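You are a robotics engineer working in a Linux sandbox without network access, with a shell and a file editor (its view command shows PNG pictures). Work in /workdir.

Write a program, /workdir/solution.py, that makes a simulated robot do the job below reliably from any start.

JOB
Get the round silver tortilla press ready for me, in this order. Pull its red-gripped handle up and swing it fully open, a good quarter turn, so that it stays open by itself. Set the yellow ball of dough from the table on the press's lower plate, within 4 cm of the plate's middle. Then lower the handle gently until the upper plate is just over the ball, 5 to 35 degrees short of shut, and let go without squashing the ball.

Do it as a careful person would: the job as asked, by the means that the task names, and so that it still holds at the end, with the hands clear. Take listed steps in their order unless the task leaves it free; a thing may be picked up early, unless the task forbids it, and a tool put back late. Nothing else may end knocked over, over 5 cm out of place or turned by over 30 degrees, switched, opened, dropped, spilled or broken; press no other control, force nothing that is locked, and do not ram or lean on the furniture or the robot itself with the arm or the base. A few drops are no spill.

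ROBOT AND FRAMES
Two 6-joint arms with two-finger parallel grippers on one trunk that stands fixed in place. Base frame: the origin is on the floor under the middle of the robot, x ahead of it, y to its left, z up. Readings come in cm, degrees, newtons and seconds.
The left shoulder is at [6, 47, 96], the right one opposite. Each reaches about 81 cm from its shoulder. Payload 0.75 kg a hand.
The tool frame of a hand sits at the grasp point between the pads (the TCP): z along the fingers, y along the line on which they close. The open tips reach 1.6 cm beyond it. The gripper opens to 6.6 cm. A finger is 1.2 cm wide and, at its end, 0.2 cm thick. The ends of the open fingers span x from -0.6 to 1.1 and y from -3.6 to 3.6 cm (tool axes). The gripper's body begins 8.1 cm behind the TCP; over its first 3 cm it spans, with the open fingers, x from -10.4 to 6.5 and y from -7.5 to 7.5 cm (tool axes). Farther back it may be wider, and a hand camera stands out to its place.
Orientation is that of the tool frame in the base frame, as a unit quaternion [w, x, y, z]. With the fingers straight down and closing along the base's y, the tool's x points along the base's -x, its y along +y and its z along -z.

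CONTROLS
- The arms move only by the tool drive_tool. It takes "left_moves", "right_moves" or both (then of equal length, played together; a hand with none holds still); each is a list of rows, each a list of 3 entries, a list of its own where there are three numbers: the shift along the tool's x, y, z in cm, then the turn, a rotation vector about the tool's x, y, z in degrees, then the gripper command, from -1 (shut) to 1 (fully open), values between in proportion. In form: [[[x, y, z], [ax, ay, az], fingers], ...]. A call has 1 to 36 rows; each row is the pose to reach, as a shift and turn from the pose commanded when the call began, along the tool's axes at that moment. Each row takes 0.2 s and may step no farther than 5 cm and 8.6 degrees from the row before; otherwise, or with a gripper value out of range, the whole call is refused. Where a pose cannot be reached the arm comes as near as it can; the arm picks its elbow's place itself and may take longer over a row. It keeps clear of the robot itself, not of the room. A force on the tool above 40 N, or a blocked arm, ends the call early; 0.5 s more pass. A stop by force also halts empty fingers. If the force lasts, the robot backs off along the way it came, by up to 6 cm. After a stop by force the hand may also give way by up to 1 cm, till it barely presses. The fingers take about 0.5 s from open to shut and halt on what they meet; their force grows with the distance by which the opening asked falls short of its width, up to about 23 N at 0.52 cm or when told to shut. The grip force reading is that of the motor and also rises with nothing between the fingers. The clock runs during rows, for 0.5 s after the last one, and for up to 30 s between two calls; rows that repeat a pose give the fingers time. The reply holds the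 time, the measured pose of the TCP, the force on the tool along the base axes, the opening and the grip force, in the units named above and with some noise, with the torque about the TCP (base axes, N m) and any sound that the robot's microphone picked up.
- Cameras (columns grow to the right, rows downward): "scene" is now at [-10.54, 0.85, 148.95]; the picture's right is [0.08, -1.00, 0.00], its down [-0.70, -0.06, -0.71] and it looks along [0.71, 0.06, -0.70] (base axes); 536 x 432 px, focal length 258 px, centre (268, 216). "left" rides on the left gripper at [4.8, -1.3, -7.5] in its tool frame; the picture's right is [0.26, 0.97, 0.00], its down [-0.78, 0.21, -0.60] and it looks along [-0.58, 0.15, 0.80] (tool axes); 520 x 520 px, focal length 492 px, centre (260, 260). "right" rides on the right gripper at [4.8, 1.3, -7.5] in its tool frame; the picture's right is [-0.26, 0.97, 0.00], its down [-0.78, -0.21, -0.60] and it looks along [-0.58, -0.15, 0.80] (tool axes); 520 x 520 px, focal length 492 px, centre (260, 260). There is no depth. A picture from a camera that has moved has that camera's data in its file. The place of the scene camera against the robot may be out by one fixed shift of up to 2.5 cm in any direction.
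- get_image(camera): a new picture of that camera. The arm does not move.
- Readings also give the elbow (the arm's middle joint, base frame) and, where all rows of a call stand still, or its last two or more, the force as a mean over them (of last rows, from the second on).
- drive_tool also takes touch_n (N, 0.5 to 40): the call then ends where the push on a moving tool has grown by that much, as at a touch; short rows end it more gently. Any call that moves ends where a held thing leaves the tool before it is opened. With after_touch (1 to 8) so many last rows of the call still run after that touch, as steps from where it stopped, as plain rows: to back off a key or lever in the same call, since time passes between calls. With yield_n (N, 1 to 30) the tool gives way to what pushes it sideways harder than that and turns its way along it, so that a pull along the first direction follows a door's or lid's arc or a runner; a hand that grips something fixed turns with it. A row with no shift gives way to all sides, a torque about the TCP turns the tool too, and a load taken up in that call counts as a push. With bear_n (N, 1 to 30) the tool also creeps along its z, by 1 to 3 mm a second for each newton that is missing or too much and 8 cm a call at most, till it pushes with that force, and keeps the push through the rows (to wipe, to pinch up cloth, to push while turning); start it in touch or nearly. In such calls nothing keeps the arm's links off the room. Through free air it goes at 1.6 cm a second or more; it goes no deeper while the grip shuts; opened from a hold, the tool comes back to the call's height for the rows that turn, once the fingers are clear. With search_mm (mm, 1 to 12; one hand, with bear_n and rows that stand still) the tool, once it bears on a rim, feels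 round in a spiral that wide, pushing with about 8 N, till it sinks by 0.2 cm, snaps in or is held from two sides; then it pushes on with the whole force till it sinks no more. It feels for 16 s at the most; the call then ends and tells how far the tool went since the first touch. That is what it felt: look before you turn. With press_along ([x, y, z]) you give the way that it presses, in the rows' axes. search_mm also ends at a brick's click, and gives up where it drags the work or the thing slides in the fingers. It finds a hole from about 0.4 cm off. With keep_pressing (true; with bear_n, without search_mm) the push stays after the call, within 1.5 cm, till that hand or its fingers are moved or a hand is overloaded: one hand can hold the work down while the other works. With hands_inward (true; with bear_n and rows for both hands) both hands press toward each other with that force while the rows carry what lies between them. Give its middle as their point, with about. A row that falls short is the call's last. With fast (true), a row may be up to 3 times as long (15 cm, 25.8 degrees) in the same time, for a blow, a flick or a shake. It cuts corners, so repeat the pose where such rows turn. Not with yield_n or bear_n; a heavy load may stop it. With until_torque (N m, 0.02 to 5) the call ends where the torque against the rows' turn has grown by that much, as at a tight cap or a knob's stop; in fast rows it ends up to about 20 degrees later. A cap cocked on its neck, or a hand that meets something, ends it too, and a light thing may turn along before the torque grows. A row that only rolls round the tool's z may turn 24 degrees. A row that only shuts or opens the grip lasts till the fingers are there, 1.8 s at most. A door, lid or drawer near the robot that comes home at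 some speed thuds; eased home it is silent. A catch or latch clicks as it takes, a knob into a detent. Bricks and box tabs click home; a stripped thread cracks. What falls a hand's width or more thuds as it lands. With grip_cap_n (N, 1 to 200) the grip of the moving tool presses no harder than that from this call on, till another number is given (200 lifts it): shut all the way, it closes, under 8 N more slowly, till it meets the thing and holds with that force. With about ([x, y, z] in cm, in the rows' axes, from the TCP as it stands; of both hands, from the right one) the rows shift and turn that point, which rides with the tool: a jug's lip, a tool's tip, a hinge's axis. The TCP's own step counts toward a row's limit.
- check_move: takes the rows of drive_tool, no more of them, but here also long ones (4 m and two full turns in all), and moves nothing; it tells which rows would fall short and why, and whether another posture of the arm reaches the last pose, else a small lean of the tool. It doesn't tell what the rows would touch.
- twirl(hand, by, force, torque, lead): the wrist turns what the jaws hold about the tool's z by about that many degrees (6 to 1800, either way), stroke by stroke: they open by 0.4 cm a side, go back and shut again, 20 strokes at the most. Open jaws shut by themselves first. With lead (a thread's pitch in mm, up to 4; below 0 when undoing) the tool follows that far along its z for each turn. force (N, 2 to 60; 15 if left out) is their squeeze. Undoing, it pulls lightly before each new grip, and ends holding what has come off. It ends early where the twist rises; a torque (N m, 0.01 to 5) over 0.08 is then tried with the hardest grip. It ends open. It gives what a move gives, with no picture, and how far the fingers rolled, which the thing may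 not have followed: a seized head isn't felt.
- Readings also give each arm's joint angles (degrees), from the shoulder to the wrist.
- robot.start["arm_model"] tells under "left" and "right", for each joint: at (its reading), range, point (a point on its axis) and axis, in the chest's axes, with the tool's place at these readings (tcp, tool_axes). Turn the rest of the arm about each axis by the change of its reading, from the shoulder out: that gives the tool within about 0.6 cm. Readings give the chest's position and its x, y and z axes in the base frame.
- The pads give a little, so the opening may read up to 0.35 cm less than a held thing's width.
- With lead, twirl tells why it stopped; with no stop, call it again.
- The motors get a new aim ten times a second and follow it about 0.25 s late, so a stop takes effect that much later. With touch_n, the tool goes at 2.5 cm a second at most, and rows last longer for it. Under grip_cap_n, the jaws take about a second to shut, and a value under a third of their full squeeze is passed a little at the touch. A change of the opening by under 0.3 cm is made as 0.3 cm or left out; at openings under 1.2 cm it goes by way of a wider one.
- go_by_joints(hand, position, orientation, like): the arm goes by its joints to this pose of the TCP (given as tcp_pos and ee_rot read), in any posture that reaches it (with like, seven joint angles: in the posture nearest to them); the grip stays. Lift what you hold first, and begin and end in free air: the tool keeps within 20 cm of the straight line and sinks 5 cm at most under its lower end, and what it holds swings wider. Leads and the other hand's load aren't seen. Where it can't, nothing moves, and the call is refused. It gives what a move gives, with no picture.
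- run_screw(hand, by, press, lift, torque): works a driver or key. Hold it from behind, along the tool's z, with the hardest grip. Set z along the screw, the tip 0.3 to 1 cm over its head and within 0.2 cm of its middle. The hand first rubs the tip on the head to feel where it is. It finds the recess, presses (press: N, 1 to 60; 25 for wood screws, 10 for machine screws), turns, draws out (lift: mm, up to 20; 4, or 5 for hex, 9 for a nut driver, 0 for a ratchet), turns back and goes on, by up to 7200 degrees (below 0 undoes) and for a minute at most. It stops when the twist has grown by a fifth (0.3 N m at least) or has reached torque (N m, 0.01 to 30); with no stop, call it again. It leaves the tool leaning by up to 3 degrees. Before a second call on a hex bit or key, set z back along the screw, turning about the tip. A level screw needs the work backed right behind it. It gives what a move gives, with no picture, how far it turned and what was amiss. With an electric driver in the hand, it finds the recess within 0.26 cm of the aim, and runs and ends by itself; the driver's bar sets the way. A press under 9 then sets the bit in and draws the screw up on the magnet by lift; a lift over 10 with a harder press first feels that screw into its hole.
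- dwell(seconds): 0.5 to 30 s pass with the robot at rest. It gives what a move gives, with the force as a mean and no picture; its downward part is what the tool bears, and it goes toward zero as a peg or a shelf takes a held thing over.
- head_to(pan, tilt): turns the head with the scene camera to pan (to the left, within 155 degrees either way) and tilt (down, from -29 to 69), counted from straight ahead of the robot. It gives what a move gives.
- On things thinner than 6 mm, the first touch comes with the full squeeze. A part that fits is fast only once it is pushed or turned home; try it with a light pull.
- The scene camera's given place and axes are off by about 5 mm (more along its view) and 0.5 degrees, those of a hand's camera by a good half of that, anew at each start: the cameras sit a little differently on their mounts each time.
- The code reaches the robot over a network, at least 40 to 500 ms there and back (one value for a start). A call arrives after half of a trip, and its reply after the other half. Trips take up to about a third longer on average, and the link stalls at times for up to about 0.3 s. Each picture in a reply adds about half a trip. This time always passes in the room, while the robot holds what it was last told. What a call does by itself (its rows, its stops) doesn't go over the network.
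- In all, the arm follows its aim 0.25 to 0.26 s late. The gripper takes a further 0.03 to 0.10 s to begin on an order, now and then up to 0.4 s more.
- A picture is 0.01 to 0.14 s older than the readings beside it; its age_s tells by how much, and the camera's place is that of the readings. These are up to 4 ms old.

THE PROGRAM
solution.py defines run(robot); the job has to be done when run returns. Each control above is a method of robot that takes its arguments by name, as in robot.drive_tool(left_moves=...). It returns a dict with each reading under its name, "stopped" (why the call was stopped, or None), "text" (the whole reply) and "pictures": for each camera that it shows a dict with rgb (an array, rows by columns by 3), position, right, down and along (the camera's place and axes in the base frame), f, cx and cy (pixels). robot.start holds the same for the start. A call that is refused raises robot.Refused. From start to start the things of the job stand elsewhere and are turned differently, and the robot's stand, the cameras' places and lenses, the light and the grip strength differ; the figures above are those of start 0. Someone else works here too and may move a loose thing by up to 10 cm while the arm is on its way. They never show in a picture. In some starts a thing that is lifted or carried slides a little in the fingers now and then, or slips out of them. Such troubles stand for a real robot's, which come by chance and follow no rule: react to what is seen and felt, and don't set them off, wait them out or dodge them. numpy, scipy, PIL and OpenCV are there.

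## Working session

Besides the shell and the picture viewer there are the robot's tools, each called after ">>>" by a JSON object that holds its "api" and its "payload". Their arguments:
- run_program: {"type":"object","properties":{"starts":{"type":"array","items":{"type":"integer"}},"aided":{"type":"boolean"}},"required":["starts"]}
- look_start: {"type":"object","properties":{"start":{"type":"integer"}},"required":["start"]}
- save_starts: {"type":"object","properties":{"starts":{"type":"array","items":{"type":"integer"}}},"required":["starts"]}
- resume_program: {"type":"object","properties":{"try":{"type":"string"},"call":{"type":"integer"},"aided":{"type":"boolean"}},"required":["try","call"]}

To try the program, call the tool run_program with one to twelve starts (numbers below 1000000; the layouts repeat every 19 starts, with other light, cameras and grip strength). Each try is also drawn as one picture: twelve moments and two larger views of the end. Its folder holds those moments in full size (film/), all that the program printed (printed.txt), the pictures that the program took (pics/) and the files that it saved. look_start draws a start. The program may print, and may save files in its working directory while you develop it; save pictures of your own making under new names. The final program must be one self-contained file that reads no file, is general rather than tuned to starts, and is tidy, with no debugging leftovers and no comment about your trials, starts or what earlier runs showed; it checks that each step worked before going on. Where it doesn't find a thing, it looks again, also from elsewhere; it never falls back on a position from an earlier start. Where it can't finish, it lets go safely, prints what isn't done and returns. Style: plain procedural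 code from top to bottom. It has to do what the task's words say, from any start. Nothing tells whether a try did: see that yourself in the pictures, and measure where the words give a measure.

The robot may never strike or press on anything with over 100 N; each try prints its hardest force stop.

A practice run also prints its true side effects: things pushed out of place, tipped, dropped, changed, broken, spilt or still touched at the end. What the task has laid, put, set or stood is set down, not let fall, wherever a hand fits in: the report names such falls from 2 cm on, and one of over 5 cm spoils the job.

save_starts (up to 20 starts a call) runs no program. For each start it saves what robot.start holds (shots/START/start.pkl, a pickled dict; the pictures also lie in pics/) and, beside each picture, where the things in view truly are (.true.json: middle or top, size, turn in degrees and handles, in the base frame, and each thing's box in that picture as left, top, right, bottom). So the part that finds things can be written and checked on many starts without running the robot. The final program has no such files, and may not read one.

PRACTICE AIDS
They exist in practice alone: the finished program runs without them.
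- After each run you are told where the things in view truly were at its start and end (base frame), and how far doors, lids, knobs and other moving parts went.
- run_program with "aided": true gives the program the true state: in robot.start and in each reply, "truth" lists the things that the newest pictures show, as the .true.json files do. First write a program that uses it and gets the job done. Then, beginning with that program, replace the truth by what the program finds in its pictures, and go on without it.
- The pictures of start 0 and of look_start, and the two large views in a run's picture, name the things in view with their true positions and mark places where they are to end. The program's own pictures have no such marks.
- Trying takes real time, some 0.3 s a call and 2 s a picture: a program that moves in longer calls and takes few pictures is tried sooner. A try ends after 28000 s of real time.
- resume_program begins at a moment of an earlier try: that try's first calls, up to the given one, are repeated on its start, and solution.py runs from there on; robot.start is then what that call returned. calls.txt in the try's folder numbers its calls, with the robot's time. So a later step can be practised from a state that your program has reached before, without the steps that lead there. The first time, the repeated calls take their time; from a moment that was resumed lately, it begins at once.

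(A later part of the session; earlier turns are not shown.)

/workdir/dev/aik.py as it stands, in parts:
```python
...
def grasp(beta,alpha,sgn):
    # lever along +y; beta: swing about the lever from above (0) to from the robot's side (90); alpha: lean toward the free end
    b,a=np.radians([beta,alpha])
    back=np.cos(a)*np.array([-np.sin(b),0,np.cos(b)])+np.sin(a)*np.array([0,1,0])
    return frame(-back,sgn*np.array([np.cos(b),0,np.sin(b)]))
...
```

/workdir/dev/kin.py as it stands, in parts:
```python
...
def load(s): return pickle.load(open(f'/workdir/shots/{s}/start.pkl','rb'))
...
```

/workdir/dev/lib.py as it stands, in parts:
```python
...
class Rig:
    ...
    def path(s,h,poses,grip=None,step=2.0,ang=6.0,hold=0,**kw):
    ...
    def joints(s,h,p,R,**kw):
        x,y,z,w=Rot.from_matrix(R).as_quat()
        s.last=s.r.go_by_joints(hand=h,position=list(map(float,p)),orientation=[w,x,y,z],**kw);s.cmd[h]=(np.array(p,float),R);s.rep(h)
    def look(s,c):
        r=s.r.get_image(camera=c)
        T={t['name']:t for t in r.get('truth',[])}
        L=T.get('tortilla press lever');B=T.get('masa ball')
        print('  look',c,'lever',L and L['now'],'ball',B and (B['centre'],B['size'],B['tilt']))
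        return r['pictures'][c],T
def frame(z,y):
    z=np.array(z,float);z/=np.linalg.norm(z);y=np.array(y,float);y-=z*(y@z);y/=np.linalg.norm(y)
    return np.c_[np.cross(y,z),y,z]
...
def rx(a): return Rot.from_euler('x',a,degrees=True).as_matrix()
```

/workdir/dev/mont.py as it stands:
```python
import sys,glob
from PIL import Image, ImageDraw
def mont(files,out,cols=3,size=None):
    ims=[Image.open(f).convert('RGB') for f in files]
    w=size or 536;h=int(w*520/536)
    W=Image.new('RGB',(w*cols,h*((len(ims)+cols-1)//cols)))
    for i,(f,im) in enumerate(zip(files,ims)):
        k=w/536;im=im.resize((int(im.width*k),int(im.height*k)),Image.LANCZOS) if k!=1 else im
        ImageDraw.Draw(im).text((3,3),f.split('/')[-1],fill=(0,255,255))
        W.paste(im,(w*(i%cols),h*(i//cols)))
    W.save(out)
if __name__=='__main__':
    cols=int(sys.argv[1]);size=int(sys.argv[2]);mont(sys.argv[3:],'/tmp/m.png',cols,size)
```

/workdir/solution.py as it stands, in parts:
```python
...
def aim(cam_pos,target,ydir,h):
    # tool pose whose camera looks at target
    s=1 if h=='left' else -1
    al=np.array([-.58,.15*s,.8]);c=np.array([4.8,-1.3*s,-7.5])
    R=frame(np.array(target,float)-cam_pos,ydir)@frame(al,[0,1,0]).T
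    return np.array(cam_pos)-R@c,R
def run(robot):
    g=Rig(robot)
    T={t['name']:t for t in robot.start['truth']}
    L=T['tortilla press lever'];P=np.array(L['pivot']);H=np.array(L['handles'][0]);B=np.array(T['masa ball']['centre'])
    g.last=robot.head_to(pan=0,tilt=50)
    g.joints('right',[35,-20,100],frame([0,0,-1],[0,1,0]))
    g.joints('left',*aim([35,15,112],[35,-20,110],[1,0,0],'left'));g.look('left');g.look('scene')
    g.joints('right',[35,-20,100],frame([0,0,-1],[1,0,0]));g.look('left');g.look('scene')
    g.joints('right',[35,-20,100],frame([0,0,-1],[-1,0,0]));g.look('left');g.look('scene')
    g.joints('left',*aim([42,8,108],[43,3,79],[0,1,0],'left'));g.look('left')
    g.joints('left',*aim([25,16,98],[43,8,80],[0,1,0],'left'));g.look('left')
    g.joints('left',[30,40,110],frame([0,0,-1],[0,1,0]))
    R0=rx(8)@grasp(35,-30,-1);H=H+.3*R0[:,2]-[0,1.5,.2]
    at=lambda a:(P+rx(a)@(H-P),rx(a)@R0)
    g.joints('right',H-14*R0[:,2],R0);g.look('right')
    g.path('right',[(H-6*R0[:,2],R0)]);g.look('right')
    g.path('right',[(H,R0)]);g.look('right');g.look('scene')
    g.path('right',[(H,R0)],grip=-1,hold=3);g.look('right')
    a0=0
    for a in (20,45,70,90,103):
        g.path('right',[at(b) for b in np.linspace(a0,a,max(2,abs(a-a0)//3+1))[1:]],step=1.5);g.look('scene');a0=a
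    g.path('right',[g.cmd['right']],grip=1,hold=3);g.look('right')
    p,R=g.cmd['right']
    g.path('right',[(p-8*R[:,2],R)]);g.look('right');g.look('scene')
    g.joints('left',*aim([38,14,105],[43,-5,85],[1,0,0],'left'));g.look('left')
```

View /tmp/m.png

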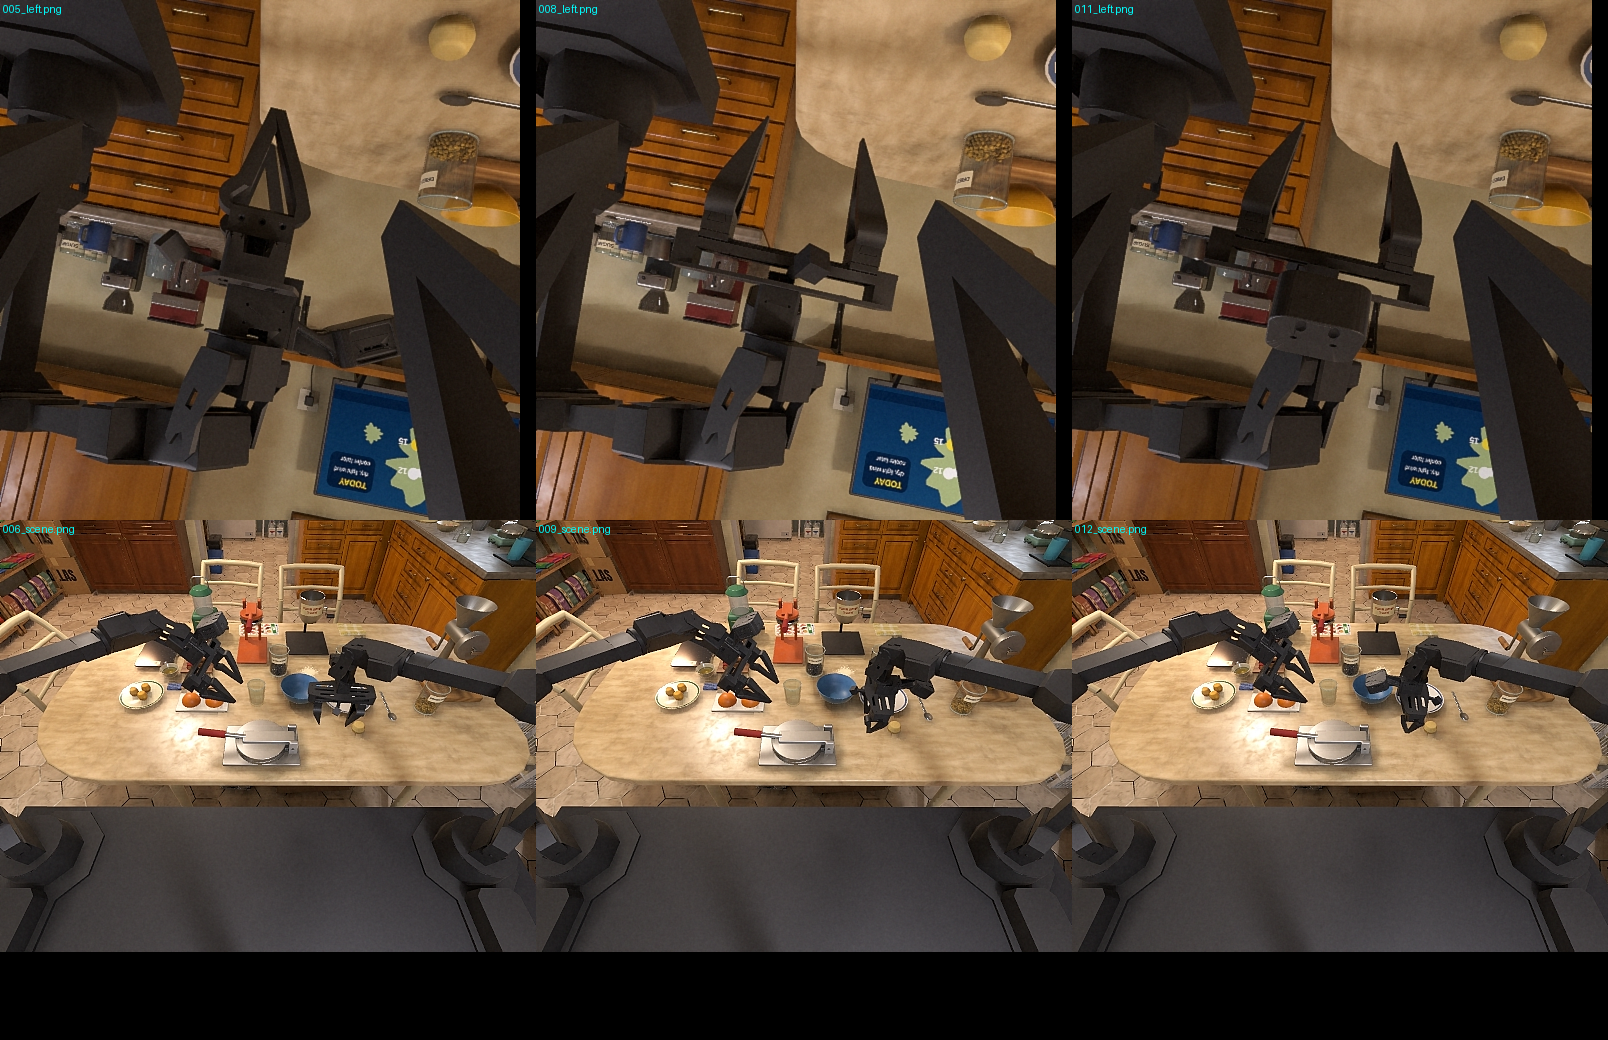

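```bash
cd /workdir/dev; cat > ov.py <<'E'
import json,cv2,numpy as np
def cam(f):
    c=json.load(open(f[:-4]+'.json'))
    for k in('position','right','down','along'): c[k]=np.array(c[k])
    c['rgb']=cv2.imread(f)[:,:,::-1].copy();return c
def proj(c,X):
    d=np.asarray(X,float)-c['position'];z=d@c['along']
    return np.stack([c['cx']+c['f']*(d@c['right'])/z,c['cy']+c['f']*(d@c['down'])/z],-1)
E
python3 - <<'E'
import sys; sys.path.insert(0,'/workdir/dev')
from ov import *; from lib import *
out=[]
for f,y,p,pl,tip in [('005',[0,1,0],[34.94,-19.78,98.54],0,(277,111)),('011',[-1,0,0],[35.03,-20,98.61],1,(277,133))]:
    c=cam(f'/workdir/runs/006_start0/pics/{f}_left.png')
    R=Rot.from_rotvec(np.radians([-1.5,1.6,0])).as_matrix()@frame([0,0,-1],y)
    im=(255*(c['rgb']/255.)**.5).astype(np.uint8);im=cv2.resize(im,None,fx=1.6,fy=1.6,interpolation=cv2.INTER_CUBIC)
    off=np.array(tip)-proj(c,p+R@([0,3.3,1.6] if pl==0 else [0,0,1.6]));print(off)
    for a in range(-12,13,2):
        for z in range(-24,3,2):
            v=np.zeros(3);v[pl]=a;v[2]=z
            u=((proj(c,p+R@v)+off)*1.6).astype(int)
            cv2.circle(im,tuple(u),2,(255,0,0) if a%10==0 or z%10==0 else (0,255,0),-1)
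    out.append(im)
cv2.imwrite('/tmp/m.png',np.hstack(out)[:,:,::-1])
E
```

```text
[-14.02624323   6.97798393]
[-10.86026269   7.5045819 ]
```

View /tmp/m.png

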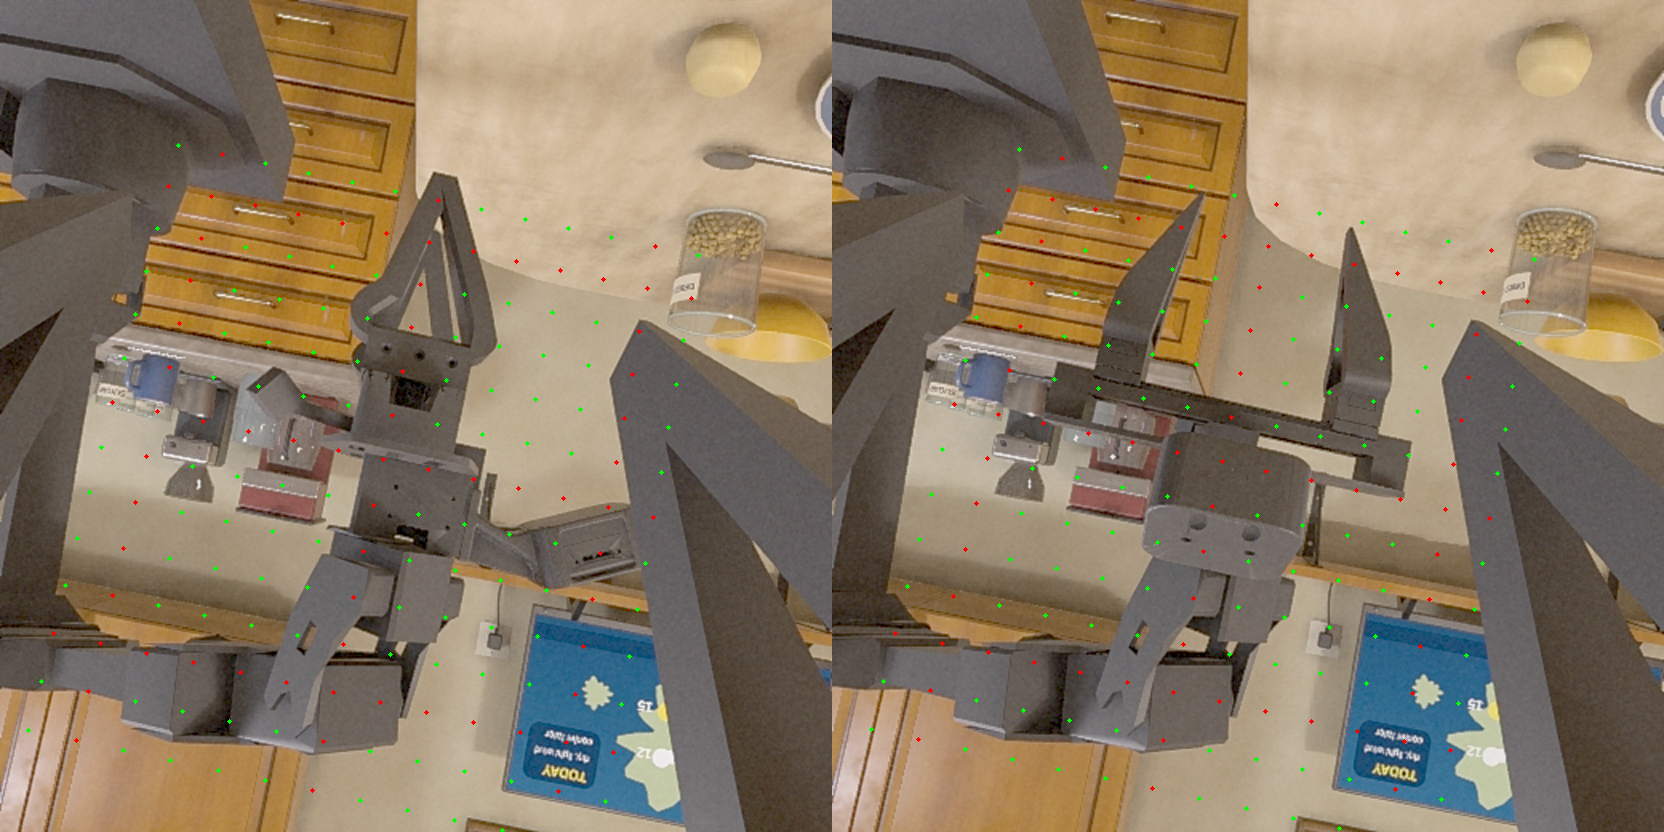

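```bash
cd /workdir/dev; python3 - <<'E'
s=open('../solution.py').read()
a=s.index("    g.joints('right',[35,-20,100],frame([0,0,-1],[0,1,0]))");b=s.index("    R0=rx(8)")
s=s[:a]+'''    g.joints('right',[30,-35,108],frame([0,0,-1],[0,1,0]))
    def tr(h,pose):
        try: g.joints(h,*pose);g.look(h)
        except robot.Refused as e: print('refused',e)
    tr('left',aim([25,8,108],[43,3,79],[0,1,0],'left'))
    tr('left',aim([22,16,100],[43,8,80],[0,1,0],'left'))
    tr('left',aim([32,25,100],[43,5,80],[1,1,0],'left'))
    g.joints('left',[30,40,110],frame([0,0,-1],[0,1,0]))
    for d in (18,9,4):
        R=frame([0,.5,-.866],[-1,0,0]);tr('right',(B-d*R[:,2],R))
    g.joints('right',[35,-25,105],frame([0,0,-1],[0,1,0]))
'''+s[b:]
s=s.replace("g.joints('left',*aim([38,14,105],[43,-5,85],[1,0,0],'left'));g.look('left')","tr('left',aim([30,18,105],[43,-5,85],[1,1,0],'left'))")
open('../solution.py','w').write(s)
E
```

```text
(no output)
```

>>> {"api": "run_program", "payload": {"starts": [0], "aided": true}}

```text
start 0: the program ran to its end; ended at 51 s after 42 calls; force stops 0; side effects: none; picture: runs/007_start0/film.png
truly, at the start (base frame, cm): tortilla press lever middle [43.0, 1.6, 80.6], turned to -0.0 degrees (shut 0.0, open 105.0); masa ball middle [50.5, -34.7, 77.6], turned 137.0 degrees; tortilla press plate top [43.0, 0.0, 78.8], turned -180.0 degrees; tortilla press middle [43.0, -0.2, 79.5], turned -180.0 degrees
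truly, at the end (base frame, cm): tortilla press lever middle [42.3, 1.3, 80.6], turned to -0.0 degrees (shut 0.0, open 105.0); masa ball middle [50.0, -34.2, 77.6], turned 141.0 degrees; tortilla press plate top [42.4, -0.3, 78.8], turned -178.0 degrees; tortilla press middle [42.4, -0.5, 79.5], turned -178.0 degrees; drinking glass middle [65.0, 2.0, 80.5], turned 90.0 degrees; orange half middle [64.0, 18.5, 78.9], turned 90.0 degrees; cutting board middle [64.0, 23.0, 76.6], turned 90.0 degrees; orange half middle [64.0, 27.5, 78.9], turned 90.0 degrees; sifting bowl middle [68.0, -15.0, 79.0], turned 90.0 degrees
truly, parts that move: tortilla press lever turns from 0 (shut) to 105 (open) degrees: -0 at the start, -0 to 11.4 on the way, -0 at the end
54   7.19 -12.77] rerr=[-31.8   0.8   0.3] F=[9.4, 18.3, -17.3] T=[-0.37, -0.09, -0.26] w=2.36 g=22.9 q=[58.2, 49.4, 0.0, 69.1, -68.5, 2.2, 32.7]
    ["right hand out of reach, approached as far as the arm can: row 1 (row 1: the arm can't take that pose from this posture; short by 1.2 cm and 3.0 degrees)"]
  look scene lever 10.0 ball ([50.0, -34.2, 77.6], [4.7, 4.7, 3.2], 0)
t=39.5 right p=[43.71 12.46 87.22] err=[  0.56  16.95 -17.25] rerr=[-56.5   0.7   0.4] F=[9.1, 17.4, -16.8] T=[-0.28, -0.09, -0.28] w=2.36 g=23.1 q=[58.2, 49.0, 0.0, 69.4, -73.1, 2.1, 37.5]
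    ["right hand out of reach, approached as far as the arm can: row 1 (row 1: the arm can't take that pose from this posture; short by 1.1 cm and 3.0 degrees)"]
  look scene lever 10.4 ball ([50.0, -34.2, 77.6], [4.7, 4.7, 3.2], 0)
t=41.2 right p=[43.73 12.42 87.45] err=[  0.58  25.63 -17.53] rerr=[-76.4   0.8   0.3] F=[10.4, 16.5, -17.4] T=[-0.3, -0.15, -0.24] w=2.36 g=23.2 q=[58.1, 48.7, 0.0, 69.6, -75.5, 2.0, 40.1]
    ["right hand out of reach, approached as far as the arm can: row 1 (row 1: the arm can't take that pose from this posture; short by 1.3 cm and 3.0 degrees)"]
  look scene lever 10.9 ball ([50.0, -34.2, 77.6], [4.7, 4.7, 3.2], 0)
t=42.9 right p=[43.78 12.38 87.75] err=[  0.63  31.13 -15.93] rerr=[-89.    0.8   0.4] F=[10.8, 16.5, -17.5] T=[-0.15, -0.11, -0.11] w=2.36 g=22.9 q=[58.1, 48.4, 0.0, 69.8, -80.2, 2.0, 44.9]
    ["right hand out of reach, approached as far as the arm can: row 1 (row 1: the arm can't take that pose from this posture; short by 1.3 cm and 3.0 degrees)"]
  look scene lever 11.4 ball ([50.0, -34.2, 77.6], [4.7, 4.7, 3.2], 0)
t=45.4 right p=[43.26 12.52 87.54] err=[  0.11  31.27 -16.14] rerr=[-88.6   1.5   1.5] F=[3.6, 6.7, -8.8] T=[-0.11, -0.16, -0.31] w=6.61 g=0.0 q=[58.4, 48.3, 0.0, 70.3, -82.5, 1.5, 48.3]
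    ['heard: thud']
  look right lever -0.0 ball ([50.0, -34.2, 77.6], [4.7, 4.7, 3.2], 0)
t=47.7 right p=[39.11  6.67 90.52] err=[-0.07 29.29 -7.4 ] rerr=[-88.5   1.6   1.8] F=[9.5, 15.1, -6.4] T=[-0.31, 0.25, 0.04] w=6.61 g=0.1 q=[58.9, 33.1, 0.0, 93.1, -166.7, 7.5, 133.0]
  look right lever -0.0 ball ([50.0, -34.2, 77.6], [4.7, 4.7, 3.2], 0)
  look scene lever -0.0 ball ([50.0, -34.2, 77.6], [4.7, 4.7, 3.2], 0)
t=50.6 left p=[33.02 12.51 98.59] err=[-0.24  0.55 -0.59] rerr=[1.3 0.6 0.4] F=[-11.5, 11.3, -3.1] T=[0.3, 0.1, -0.11] w=6.61 g=0.1 q=[44.5, 8.3, 0.0, 96.2, 18.2, 64.1, -21.1]
  look left lever -0.0 ball ([50.0, -34.2, 77.6], [4.7, 4.7, 3.2], 0)
```

```bash
cd /workdir/dev; grep -v look ../runs/007_start0/printed.txt | cut -c1-230 | head -22; ls ../runs/007_start0/pics/*.png | xargs -n1 basename | tr '\n' ' '; python3 mont.py 3 536 $(ls ../runs/007_start0/pics/*.png | tail -n +4 | head -9)
```

```text
t=3.7 right p=[ 30.16 -34.77 107.37] err=[ 0.16  0.23 -0.63] rerr=[-0.5  1.3  0. ] F=[10.3, 7.6, 7.1] T=[-0.19, 0.31, -0.06] w=6.61 g=0.1 q=[26.8, -15.7, 0.0, 104.1, 0.1, 93.1, 26.7]
t=5.7 left p=[29.2   6.57 99.54] err=[-0.05 -0.08 -0.64] rerr=[0.9 0.6 0. ] F=[5.3, -7.1, 6.3] T=[0.32, 0.09, -0.06] w=6.61 g=0.1 q=[55.0, 16.5, 0.0, 81.4, 12.5, 75.1, 43.1]
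t=8.0 left p=[27.73 13.55 92.42] err=[-0.18 -0.01 -1.24] rerr=[ 1.7  1.6 -0.1] F=[8.2, -14.6, -0.6] T=[0.15, 0.32, 0.07] w=6.61 g=0.0 q=[54.4, 2.8, 0.0, 115.7, 7.6, 44.0, 33.8]
t=10.6 left p=[34.64 19.56 93.16] err=[-0.33  0.26 -0.55] rerr=[ 0.5  0.5 -0.2] F=[-12.9, 7.4, -2.6] T=[-0.03, -0.35, 0.08] w=6.61 g=0.2 q=[34.8, 8.1, 0.0, 107.2, 20.8, 60.6, -33.9]
t=12.9 left p=[ 30.11  39.82 108.96] err=[ 0.11 -0.18 -1.04] rerr=[ 0.5  1.8 -0.6] F=[0.5, -1.6, -7.8] T=[-0.22, -0.22, -0.04] w=6.61 g=0.1 q=[16.6, -18.9, 0.0, 103.9, 0.1, 96.9, 15.9]
t=15.8 right p=[ 50.03 -43.59  92.72] err=[-0.47  0.11 -0.47] rerr=[-0.2  1.1 -0. ] F=[-14.7, 2.5, 0.1] T=[-0.01, 0.3, 0.17] w=6.61 g=0.1 q=[-8.3, 22.7, 0.0, 89.5, 30.2, 75.8, -107.7]
t=17.7 right p=[ 50.41 -39.46  85.32] err=[-0.09 -0.26 -0.07] rerr=[ 0.1  0.4 -0.1] F=[2.8, -1.2, 5.6] T=[0.05, 0.25, 0.19] w=6.61 g=0.1 q=[-3.2, 28.9, 0.0, 95.0, 34.1, 62.8, -110.9]
t=19.5 right p=[ 50.41 -36.88  81.02] err=[-0.09 -0.18 -0.04] rerr=[-0.   0.2  0. ] F=[2.8, -1.1, 5.6] T=[0.04, 0.22, 0.17] w=6.61 g=0.0 q=[0.2, 33.6, 0.0, 96.6, 36.9, 56.1, -112.6]
t=23.1 right p=[ 35.14 -24.99 103.37] err=[ 0.14  0.01 -1.63] rerr=[-1.1  1.9 -0.1] F=[3.0, 0.9, -7.4] T=[0.28, -0.23, 0.02] w=6.61 g=0.0 q=[36.9, 2.8, 0.0, 91.7, 0.3, 87.8, 36.9]
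t=25.6 right p=[36.2   5.81 90.96] err=[ 0.01 -0.55 -0.81] rerr=[-1.2  0.6 -0.5] F=[-4.6, -11.3, 4.5] T=[-0.3, 0.06, -0.27] w=6.61 g=0.2 q=[63.8, 29.9, 0.0, 90.4, -44.8, 15.6, 5.6]
t=28.1 right p=[39.81 10.74 85.7 ] err=[-0.36 -0.37 -1.01] rerr=[-1.1  0.5  0.2] F=[-7.6, -16.8, 4.4] T=[0.26, -0.06, 0.19] w=6.61 g=0.1 q=[62.4, 45.4, 0.0, 72.8, -36.5, 15.9, -4.0]
t=30.2 right p=[42.69 14.32 81.79] err=[-0.46 -0.36 -1.12] rerr=[-1.2  0.5  0.2] F=[-10.2, -21.1, 4.7] T=[0.25, -0.15, 0.14] w=6.61 g=0.1 q=[61.5, 59.1, 0.0, 53.5, -25.9, 20.4, -15.7]
t=33.5 right p=[44.23 13.89 82.46] err=[ 1.08 -0.79 -0.45] rerr=[-0.6 -0.4 -0.7] F=[6.5, 1.6, 3.9] T=[-0.13, 0.18, 0.0] w=2.38 g=23.4 q=[60.3, 59.3, 0.0, 52.3, -26.4, 20.4, -15.8]
t=36.1 right p=[43.6  12.57 86.6 ] err=[ 0.45  0.39 -4.68] rerr=[-7.4  0.8  0.2] F=[7.2, 17.8, -15.0] T=[-0.55, -0.17, -0.38] w=2.38 g=23.1 q=[58.4, 49.8, 0.0, 68.7, -61.9, 2.5, 25.9]
    ["right hand out of reach, approached as far as the arm can: row 5 (row 5: the arm can't take that pose from this posture; short by 0.5 cm and 1.0 degrees)"]
t=37.8 right p=[43.69 12.49 86.95] err=[  0.54   7.19 -12.77] rerr=[-31.8   0.8   0.3] F=[9.4, 18.3, -17.3] T=[-0.37, -0.09, -0.26] w=2.36 g=22.9 q=[58.2, 49.4, 0.0, 69.1, -68.5, 2.2, 32.7]
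    ["right hand out of reach, approached as far as the arm can: row 1 (row 1: the arm can't take that pose from this posture; short by 1.2 cm and 3.0 degrees)"]
t=39.5 right p=[43.71 12.46 87.22] err=[  0.56  16.95 -17.25] rerr=[-56.5   0.7   0.4] F=[9.1, 17.4, -16.8] T=[-0.28, -0.09, -0.28] w=2.36 g=23.1 q=[58.2, 49.0, 0.0, 69.4, -73.1, 2.1, 37.5]
    ["right hand out of reach, approached as far as the arm can: row 1 (row 1: the arm can't take that pose from this posture; short by 1.1 cm and 3.0 degrees)"]
t=41.2 right p=[43.73 12.42 87.45] err=[  0.58  25.63 -17.53] rerr=[-76.4   0.8   0.3] F=[10.4, 16.5, -17.4] T=[-0.3, -0.15, -0.24] w=2.36 g=23.2 q=[58.1, 48.7, 0.0, 69.6, -75.5, 2.0, 40.1]
    ["right hand out of reach, approached as far as the arm can: row 1 (row 1: the arm can't take that pose from this posture; short by 1.3 cm and 3.0 degrees)"]
t=42.9 right p=[43.78 12.38 87.75] err=[  0.63  31.13 -15.93] rerr=[-89.    0.8   0.4] F=[10.8, 16.5, -17.5] T=[-0.15, -0.11, -0.11] w=2.36 g=22.9 q=[58.1, 48.4, 0.0, 69.8, -80.2, 2.0, 44.9]
000_left.png 000_right.png 000_scene.png 005_left.png 007_left.png 009_left.png 013_right.png 016_right.png 018_right.png 022_right.png 024_right.png 027_right.png 028_scene.png 030_right.png 032_scene.png 034_scene.png 036_scene.png 038_scene.png 040_scene.png 042_right.png 044_right.png 045_scene.png 047_left.png 
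```

View /tmp/m.png

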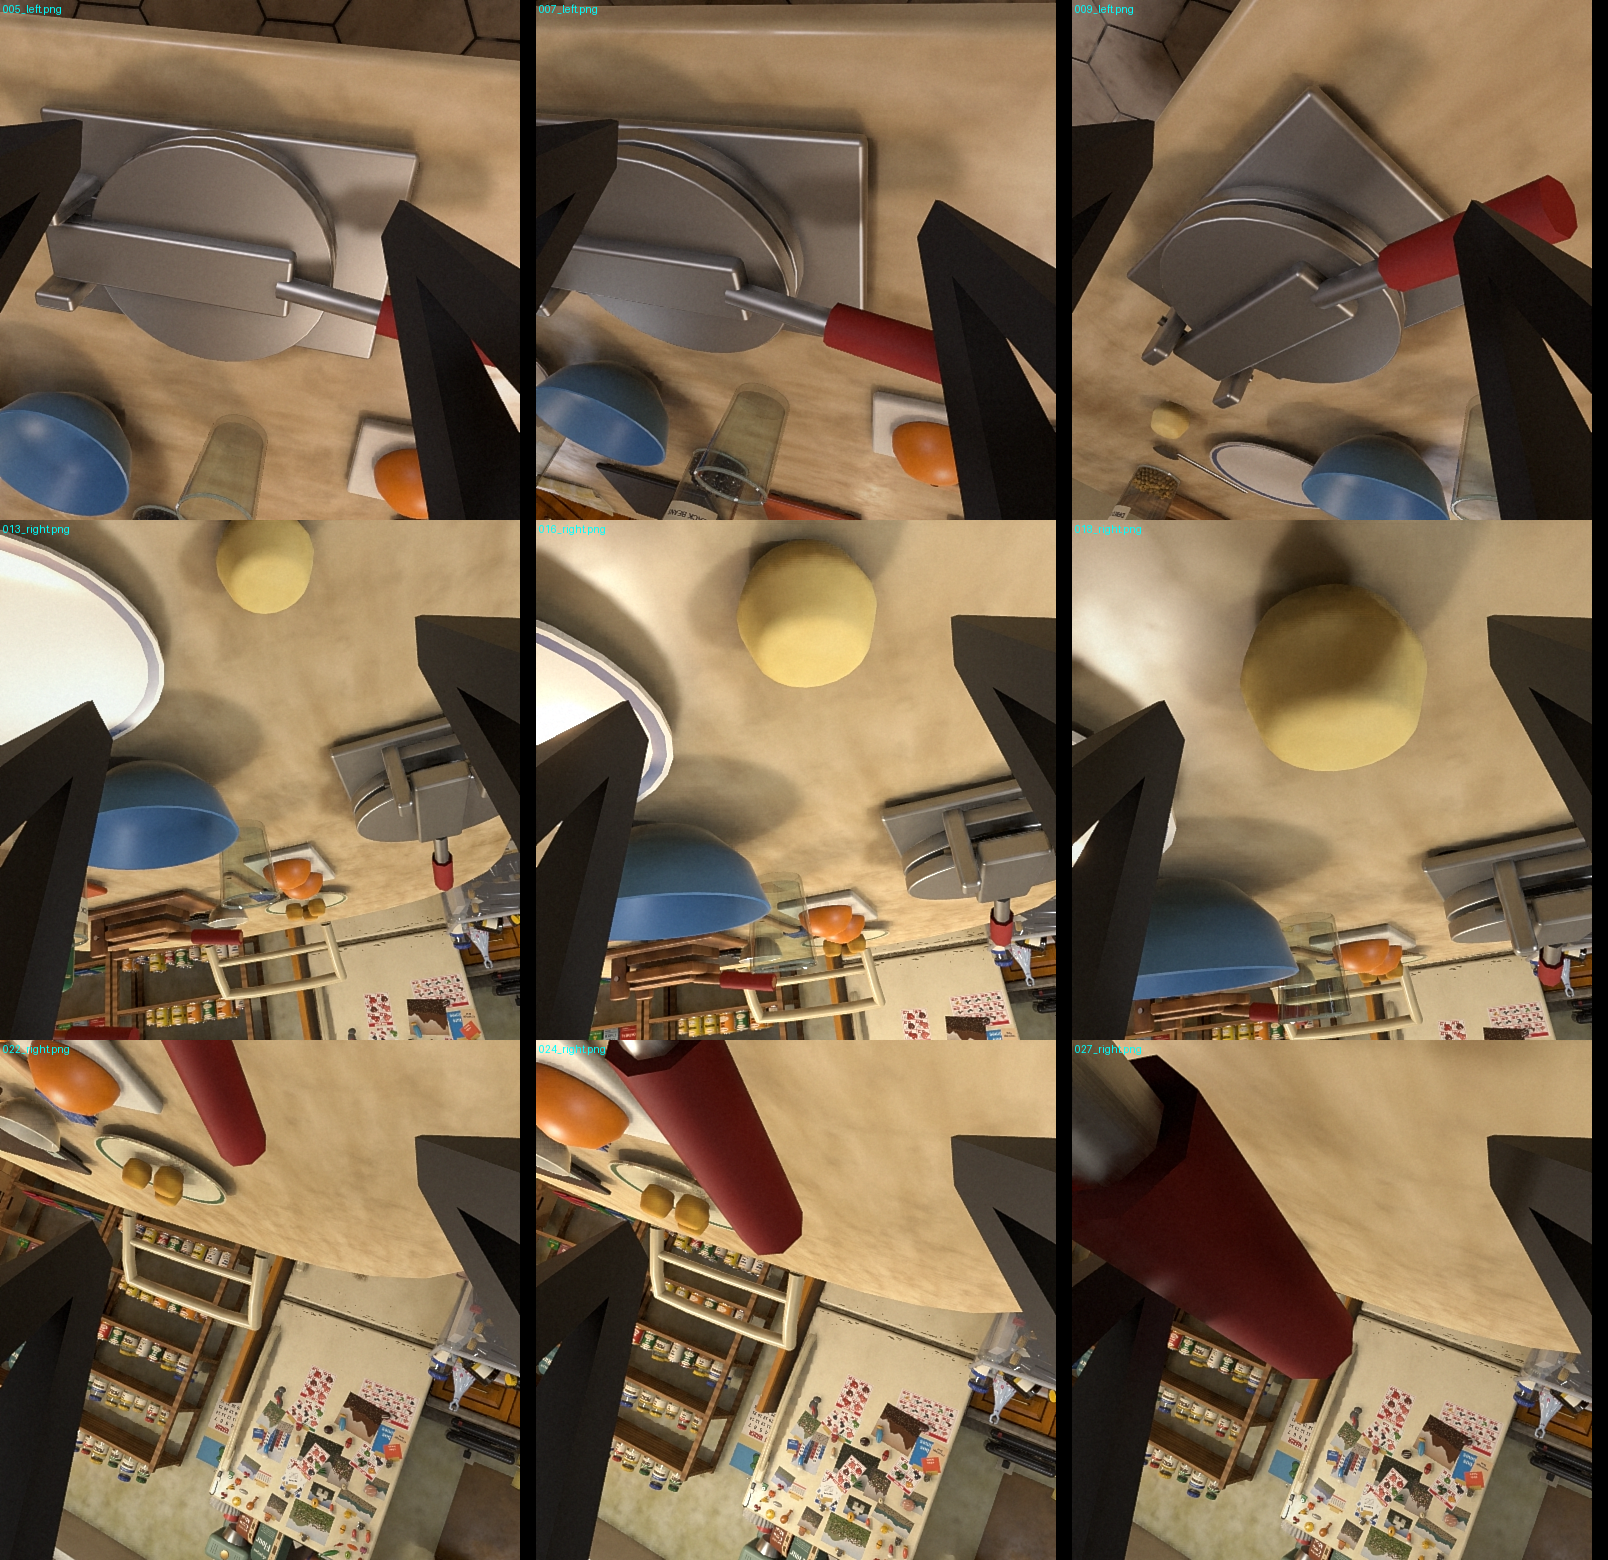

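```bash
cd /workdir/dev; cat > fitdim.py <<'E'
from ov import *; from lib import *
from scipy.optimize import least_squares
D='/workdir/runs/007_start0/pics/'
C={k:cam(D+k+'.png') for k in('005_left','007_left','009_left','013_right','016_right')}
names='zb rd zd bw y0 y1 zt ya za yb zc rg px py pz'.split()
x0=[1.2,8,4.4,2,-10,6,6,11.5,6.6,20.5,8,1.25,3.5,-10.3,7]
def seg(a,b,n=60): return np.linspace(a,b,n)
def curves(m,cp):
    t=np.linspace(0,2*np.pi,400)
    A=np.array([0,m['ya'],m['za']]);B=np.array([0,m['yb'],m['zc']]);u=(B-A)/np.linalg.norm(B-A);n=np.cross(u,cp-A);n/=np.linalg.norm(n);v=np.cross(u,[1,0,0])
    ring=m['rg']*(np.outer(np.cos(t),[1,0,0])+np.outer(np.sin(t),v))
    return dict(nl=[[-8.5,12.4,m['zb']]],nr=[[-8.5,-12.8,m['zb']]],fl=[[8.5,12.4,m['zb']]],fr=[[8.5,-12.8,m['zb']]],
     disc=np.c_[m['rd']*np.cos(t),m['rd']*np.sin(t),0*t+m['zd']],
     bnl=[[-m['bw'],m['y1'],m['zt']]],bfl=[[m['bw'],m['y1'],m['zt']]],bnr=[[-m['bw'],m['y0'],m['zt']]],bfr=[[m['bw'],m['y0'],m['zt']]],
     side=np.r_[seg(A,B,200)+m['rg']*n,seg(A,B,200)-m['rg']*n],ra=A+ring,rb=B+ring,
     pfr=[[m['px'],m['py'],m['pz']]],pnr=[[-m['px'],m['py'],m['pz']]])
obs={'005_left':[('nl',416,157),('nr',42,108),('fl',370,357),('disc',200,138),('disc',333,262),('disc',226,361),('disc',93,215),('disc',130,320),('disc',300,190),('disc',130,157),('bnl',293,258),('bfl',289,315),('bnr',50,226),('bfr',58,281),('ra',376,326),('ra',384,297)],
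'007_left':[('nl',328,140),('disc',100,147),('disc',255,285),('disc',185,352),('disc',190,190),('disc',60,307),('bnl',204,263),('bfl',211,317),('side',330,311),('side',400,329),('side',330,360),('side',400,383),('ra',289,330)],
'009_left':[('nl',240,90),('nr',57,274),('disc',190,217),('disc',90,265),('disc',328,330),('disc',245,382),('disc',280,256),('bnl',226,270),('bfl',279,313),('bnr',104,353),('ra',308,255),('rb',479,175),('rb',504,215),('rb',493,238),('side',380,216),('side',450,187),('side',350,281),('side',470,245)],
'013_right':[('fr',332,224),('rb',443,371),('side',432,350),('side',453,350)],
}
def camof(k,d):
    c=dict(C[k]);R=Rot.from_rotvec(np.radians(d[:3])).as_matrix()
    for a in('right','down','along'): c[a]=R@c[a]
    c['position']=c['position']+d[3:]-[43,0,76];return c
def res(x):
    m=dict(zip(names,x));r=[]
    for i,k in enumerate(obs):
        d=x[len(names)+6*i:][:6];c=camof(k,d);cv=curves(m,c['position'])
        for n,u,v in obs[k]:
            e=proj(c,cv[n])-[u,v];r+=list(e[np.argmin((e**2).sum(1))])
        r+=list(d[:3]/3)+list(d[3:]/1)
    r+=[20*((m['ya']+m['yb'])/2-16),20*((m['za']+m['zc'])/2-7.3)]
    return r
s=least_squares(res,np.r_[x0,np.zeros(6*len(obs))],loss='soft_l1',diff_step=None,x_scale=1)
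m=dict(zip(names,s.x));print({k:round(float(v),2) for k,v in m.items()});print(s.x[len(names):].reshape(-1,6).round(2),np.std(s.fun))
out=[]
for i,k in enumerate(list(obs)[:3]):
    c=camof(k,s.x[len(names)+6*i:][:6]);im=c['rgb'].copy();cv=curves(m,c['position'])
    t=np.linspace(0,6.3,100);cv['low']=np.c_[m['rd']*np.cos(t),m['rd']*np.sin(t),0*t+2.8]
    for n,p in cv.items():
        for u in proj(c,p)[::4]: cv2.circle(im,tuple(np.round(u).astype(int)),1,(0,255,0) if n!='low' else (0,0,255),-1)
    out.append(im)
cv2.imwrite('/tmp/m.png',np.hstack(out)[:,:,::-1])
E
python3 fitdim.py
python3 - <<'E'
import sys; sys.path.insert(0,'/workdir/dev')
from ov import *
for s in range(0,19,3):
    c=cam(f'/workdir/shots/{s}/pics/000_scene.png')
    for t in json.load(open(f'/workdir/shots/{s}/pics/000_scene.true.json'))['things']:
        if t['name']=='masa ball':
            b=t['box'];print(s,(np.array([b[0]+b[2],b[1]+b[3]])/2-proj(c,t['centre'])).round(1))
E
```

```text
{'zb': 0.96, 'rd': 8.63, 'zd': 4.2, 'bw': 2.21, 'y0': -10.74, 'y1': 5.99, 'zt': 5.31, 'ya': 11.67, 'za': 6.56, 'yb': 20.55, 'zc': 8.03, 'rg': 1.23, 'px': 90.47, 'py': -15.58, 'pz': 28.89}
[[ 1.06 -1.12 -2.57 -0.18  0.3   0.47]
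 [ 2.35 -0.4  -1.21  0.02 -0.38  0.68]
 [ 1.02 -0.64 -2.73  0.55  1.05  0.45]
 [-1.12 -1.16 -3.96  0.02  0.72  0.19]] 1.3649979107739278
0 [-6.8 -3.8]
3 [ 1.5 -0.8]
6 [-0.4 -5. ]
9 [ 0.7 -2.9]
12 [1.1 0.2]
15 [ 1.4 -1.9]
18 [3.1 6.1]
```

View /tmp/m.png

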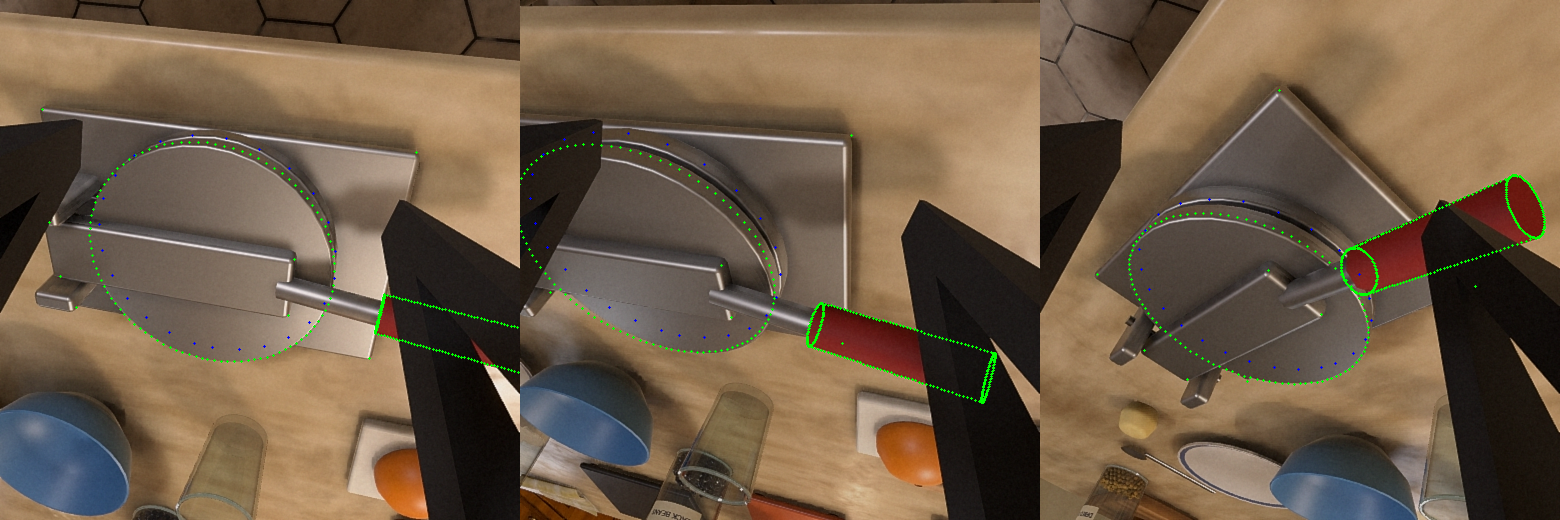

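```bash
cd /workdir/dev; cat > study.py <<'E'
import numpy as np, itertools,sys
from lib import rx, frame
from aik import grasp
U=np.hypot(6,30);OFF=np.arctan2(6,30)
def ikv(h,p,R):
    sg=-1 if h=='left' else 1
    S=np.array([6,-47*sg,96.]);W=p-19.97*R[...,2]-S
    d=np.linalg.norm(W,axis=-1);dc=np.clip(d,5,U+30-1e-3)
    q1=np.arctan2(W[...,1],W[...,0]);el=np.arctan2(np.hypot(W[...,0],W[...,1]),W[...,2])
    a=np.arccos((U*U+dc*dc-900)/(2*U*dc));b=np.arccos((900+dc*dc-U*U)/(60*dc))
    q2=el-a-OFF;t=el+b
    c,s=np.cos(q1),np.sin(q1)
    F=np.stack([np.stack([c*np.cos(t),s*np.cos(t),-np.sin(t)],-1),np.stack([-s,c,0*c],-1),np.stack([c*np.sin(t),s*np.sin(t),np.cos(t)],-1)],-2)
    M=F@R
    q5=np.arccos(np.clip(M[...,2,2],-1,1));q4=np.arctan2(M[...,1,2],M[...,0,2]);q6=np.arctan2(M[...,2,1],-M[...,2,0])
    return np.degrees(np.stack([sg*q1,q2,t-q2,sg*q4,q5,sg*q6],-1)),d,S+W,S+W-30*F[...,2,:]
def hand(h):
    s=1 if h=='right' else -1
    P=[(0,y*3.4,1.2,.5) for y in(-1,1)]+[(0,y*4,-1.5,1.3) for y in(-1,1)]+[(x*1.2,y*4.7,-5,1.5) for y in(-1,1) for x in (-1,1)]
    P+=[(0,y,-9,2.4) for y in(-6,-3,0,3,6)]+[(4.8,1.3*s,-8.5,2)]+[(x,0,-11.5,2.6) for x in(-5,-9.2)]+[(0,0,z,3.5) for z in(-13,-17,-20)]
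    return np.array(P,float)
def box(X,lo,hi): return np.linalg.norm(np.maximum(np.maximum(np.array(lo)-X,X-np.array(hi)),0),axis=-1)
def disc(X,z0,z1): return np.hypot(np.maximum(np.hypot(X[...,0],X[...,1])-8.5,0),np.maximum(np.maximum(z0-X[...,2],X[...,2]-z1),0))
PIV=np.array([0,-10.3,4])
def clear(h,p,R,O,Rl,W,E):
    H=hand(h);X=p[...,None,:]+H[:,:3]@np.swapaxes(R,-1,-2)
    X=np.concatenate([X,np.stack([W+(E-W)*t for t in(.2,.4,.6,.8,1)],-2)],-2);rad=np.r_[H[:,3],[3.5]*5]
    Y=X-O;Z=(Y-PIV)@Rl+PIV
    D=np.stack([Y[...,2],box(X,[-50,-80,0],[18,80,84]),box(Y,[-8.5,-12.8,0],[8.5,12.4,1.2]),disc(Y,0,2.8),box(Y,[-4.2,-11.8,0],[4.2,-8.8,7]),disc(Z,3,4.4),box(Z,[-2.2,-11,4],[2.2,6,5.6])])
    return (D.min(0)-rad).min(-1)
if __name__=='__main__':
  th=np.arange(0,106,5);RL=np.array([rx(t) for t in th])
  for px,py in [(33,0),(38,5),(43,5),(38,0),(43,0),(38,-5),(48,-5)]:
    O=np.array([px,py,76.]);print('press',px,py)
    for h in('left','right'):
        res=[]
        for beta,alpha,sgn,r in itertools.product(range(-40,181,10),range(-60,61,10),(1,-1),(-2,0,2)):
            R=RL@rx(9.5)@grasp(beta,alpha,sgn);p=O+PIV+RL@(np.array([0,26.3,3.3])+r*rx(9.5)[:,1])
            q,d,W,E=ikv(h,p,R);c=clear(h,p,R,O,RL,W,E)
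            ok=(d<58.5)&(q[:,1]<66)&(q[:,4]>20)&(q[:,4]<120)&(c>1.5)
            for k,gp in itertools.groupby(range(len(th)),lambda i:ok[i]):
                gp=list(gp)
                if k: res.append((th[gp[0]],th[gp[-1]],beta,alpha,sgn,r))
        a=sorted([x for x in res if x[0]==0],key=lambda x:-x[1]);b=sorted([x for x in res if x[1]==105],key=lambda x:x[0]);c=sorted([x for x in res if x[0]<=20],key=lambda x:-x[1])
        f=lambda L:' '.join('%d-%d(b%d a%d s%d r%d)'%x for x in L[:3])
        print(' ',h,'| from0',f(a),'| to105',f(b),'| from20',f(c[:2]))
E
python3 study.py
```

```text
press 33 0
  left | from0 0-65(b70 a10 s-1 r2) 0-65(b70 a20 s-1 r-2) 0-65(b70 a20 s-1 r0) | to105 40-105(b120 a-20 s-1 r2) 40-105(b130 a-10 s1 r2) 40-105(b130 a-10 s-1 r2) | from20 20-95(b170 a30 s-1 r-2) 20-90(b170 a30 s-1 r0)
  right | from0 0-105(b40 a-20 s1 r-2) 0-105(b40 a-20 s1 r0) 0-105(b40 a-20 s1 r2) | to105 0-105(b40 a-20 s1 r-2) 0-105(b40 a-20 s1 r0) 0-105(b40 a-20 s1 r2) | from20 20-105(b-20 a-10 s1 r-2) 20-105(b-20 a-10 s-1 r-2)
press 38 5
  left | from0 0-75(b70 a-20 s-1 r2) 0-75(b70 a-10 s1 r0) 0-75(b70 a-10 s1 r2) | to105 25-105(b130 a10 s1 r0) 25-105(b130 a10 s-1 r0) 30-105(b110 a-10 s-1 r2) | from20 20-100(b130 a20 s1 r-2) 20-100(b130 a20 s1 r0)
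  right | from0 0-0(b40 a-30 s-1 r-2) | to105 5-105(b50 a-30 s-1 r0) 10-105(b50 a-20 s1 r-2) 10-105(b50 a-20 s-1 r-2) | from20 20-105(b10 a-20 s1 r-2) 20-105(b10 a-20 s-1 r-2)
press 43 5
  left | from0 0-70(b70 a-20 s-1 r2) 0-70(b70 a-10 s1 r0) 0-70(b70 a-10 s1 r2) | to105 15-105(b110 a-20 s-1 r2) 15-105(b110 a-10 s-1 r0) 20-105(b120 a-20 s-1 r2) | from20 15-105(b110 a-20 s-1 r2) 15-105(b110 a-10 s-1 r0)
  right | from0  | to105 15-105(b50 a-20 s1 r-2) 15-105(b50 a-20 s-1 r-2) 15-105(b60 a-20 s1 r-2) | from20 15-105(b50 a-20 s1 r-2) 20-105(b50 a-20 s1 r0)
press 38 0
  left | from0 0-65(b70 a-10 s1 r2) 0-65(b70 a-10 s-1 r2) 0-65(b70 a0 s1 r0) | to105 30-105(b130 a-20 s-1 r2) 35-105(b130 a-10 s-1 r0) 35-105(b170 a0 s-1 r-2) | from20 20-95(b130 a20 s1 r-2) 15-95(b130 a20 s-1 r-2)
  right | from0 0-105(b50 a-30 s-1 r0) 0-105(b50 a-30 s-1 r2) 0-105(b50 a-20 s1 r-2) | to105 0-105(b50 a-30 s-1 r0) 0-105(b50 a-30 s-1 r2) 0-105(b50 a-20 s1 r-2) | from20 20-105(b0 a-10 s1 r-2) 20-105(b0 a-10 s1 r0)
press 43 0
  left | from0 0-60(b70 a-20 s-1 r2) 0-60(b70 a-10 s1 r0) 0-60(b70 a-10 s1 r2) | to105 45-105(b170 a-20 s1 r-2) | from20 20-95(b120 a-20 s-1 r2) 20-95(b120 a-10 s-1 r0)
  right | from0 0-105(b50 a-20 s1 r-2) 0-105(b50 a-20 s-1 r-2) 0-105(b60 a-20 s1 r-2) | to105 0-105(b50 a-20 s1 r-2) 0-105(b50 a-20 s-1 r-2) 0-105(b60 a-20 s1 r-2) | from20 20-105(b0 a-20 s1 r-2) 20-105(b0 a-20 s-1 r-2)
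press 38 -5
  left | from0 0-60(b80 a40 s1 r2) 0-60(b80 a40 s-1 r2) 0-55(b70 a0 s1 r2) | to105  | from20 20-85(b130 a20 s1 r-2) 20-85(b130 a20 s1 r0)
  right | from0 0-105(b10 a-10 s1 r-2) 0-105(b10 a-10 s-1 r-2) 0-105(b50 a-30 s-1 r2) | to105 0-105(b10 a-10 s1 r-2) 0-105(b10 a-10 s-1 r-2) 0-105(b50 a-30 s-1 r2) | from20 20-105(b-10 a-10 s1 r2) 20-105(b-10 a-10 s-1 r2)
press 48 -5
  left | from0 0-50(b70 a10 s1 r0) 0-50(b70 a10 s1 r2) 0-50(b70 a10 s-1 r0) | to105  | from20 20-80(b120 a-20 s-1 r2) 20-80(b120 a-10 s-1 r0)
  right | from0 0-105(b20 a-30 s1 r0) 0-105(b20 a-30 s-1 r0) 0-105(b60 a-30 s-1 r2) | to105 0-105(b20 a-30 s1 r0) 0-105(b20 a-30 s-1 r0) 0-105(b60 a-30 s-1 r2) | from20 20-105(b0 a-20 s1 r-2) 20-105(b0 a-20 s-1 r-2)
```

```bash
cd /workdir/dev; python3 - <<'E'
from ov import *
def yel(rgb,s=0.8):
    a=np.log(cv2.GaussianBlur(rgb.astype(np.float32),(0,0),s)+12)
    return a[...,1]-a[...,2]-1.5*np.abs(a[...,0]-a[...,1])
def red(rgb,s=0.7):
    a=np.log(cv2.GaussianBlur(rgb.astype(np.float32),(0,0),s)+8)
    return a[...,0]-a[...,1]-1.5*np.abs(a[...,1]-a[...,2])
rows=[]
for s in (0,3,7,9,13,15):
    c=cam(f'/workdir/shots/{s}/pics/000_scene.png');u=proj(c,[50,-10,76]).astype(int)
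    sl=np.s_[u[1]-75:u[1]+45,max(u[0]-180,0):max(u[0]-180,0)+340]
    g=lambda m,lo,hi:np.repeat((np.clip((m-lo)/(hi-lo),0,1)*255).astype(np.uint8)[...,None],3,2)
    rows.append(np.hstack([c['rgb'][sl],g(yel(c['rgb']),-.1,.5)[sl],g(red(c['rgb']),0,1.2)[sl]]))
cv2.imwrite('/tmp/m.png',cv2.resize(np.vstack(rows),None,fx=1.5,fy=1.5)[:,:,::-1])
E
```

```text
(no output)
```

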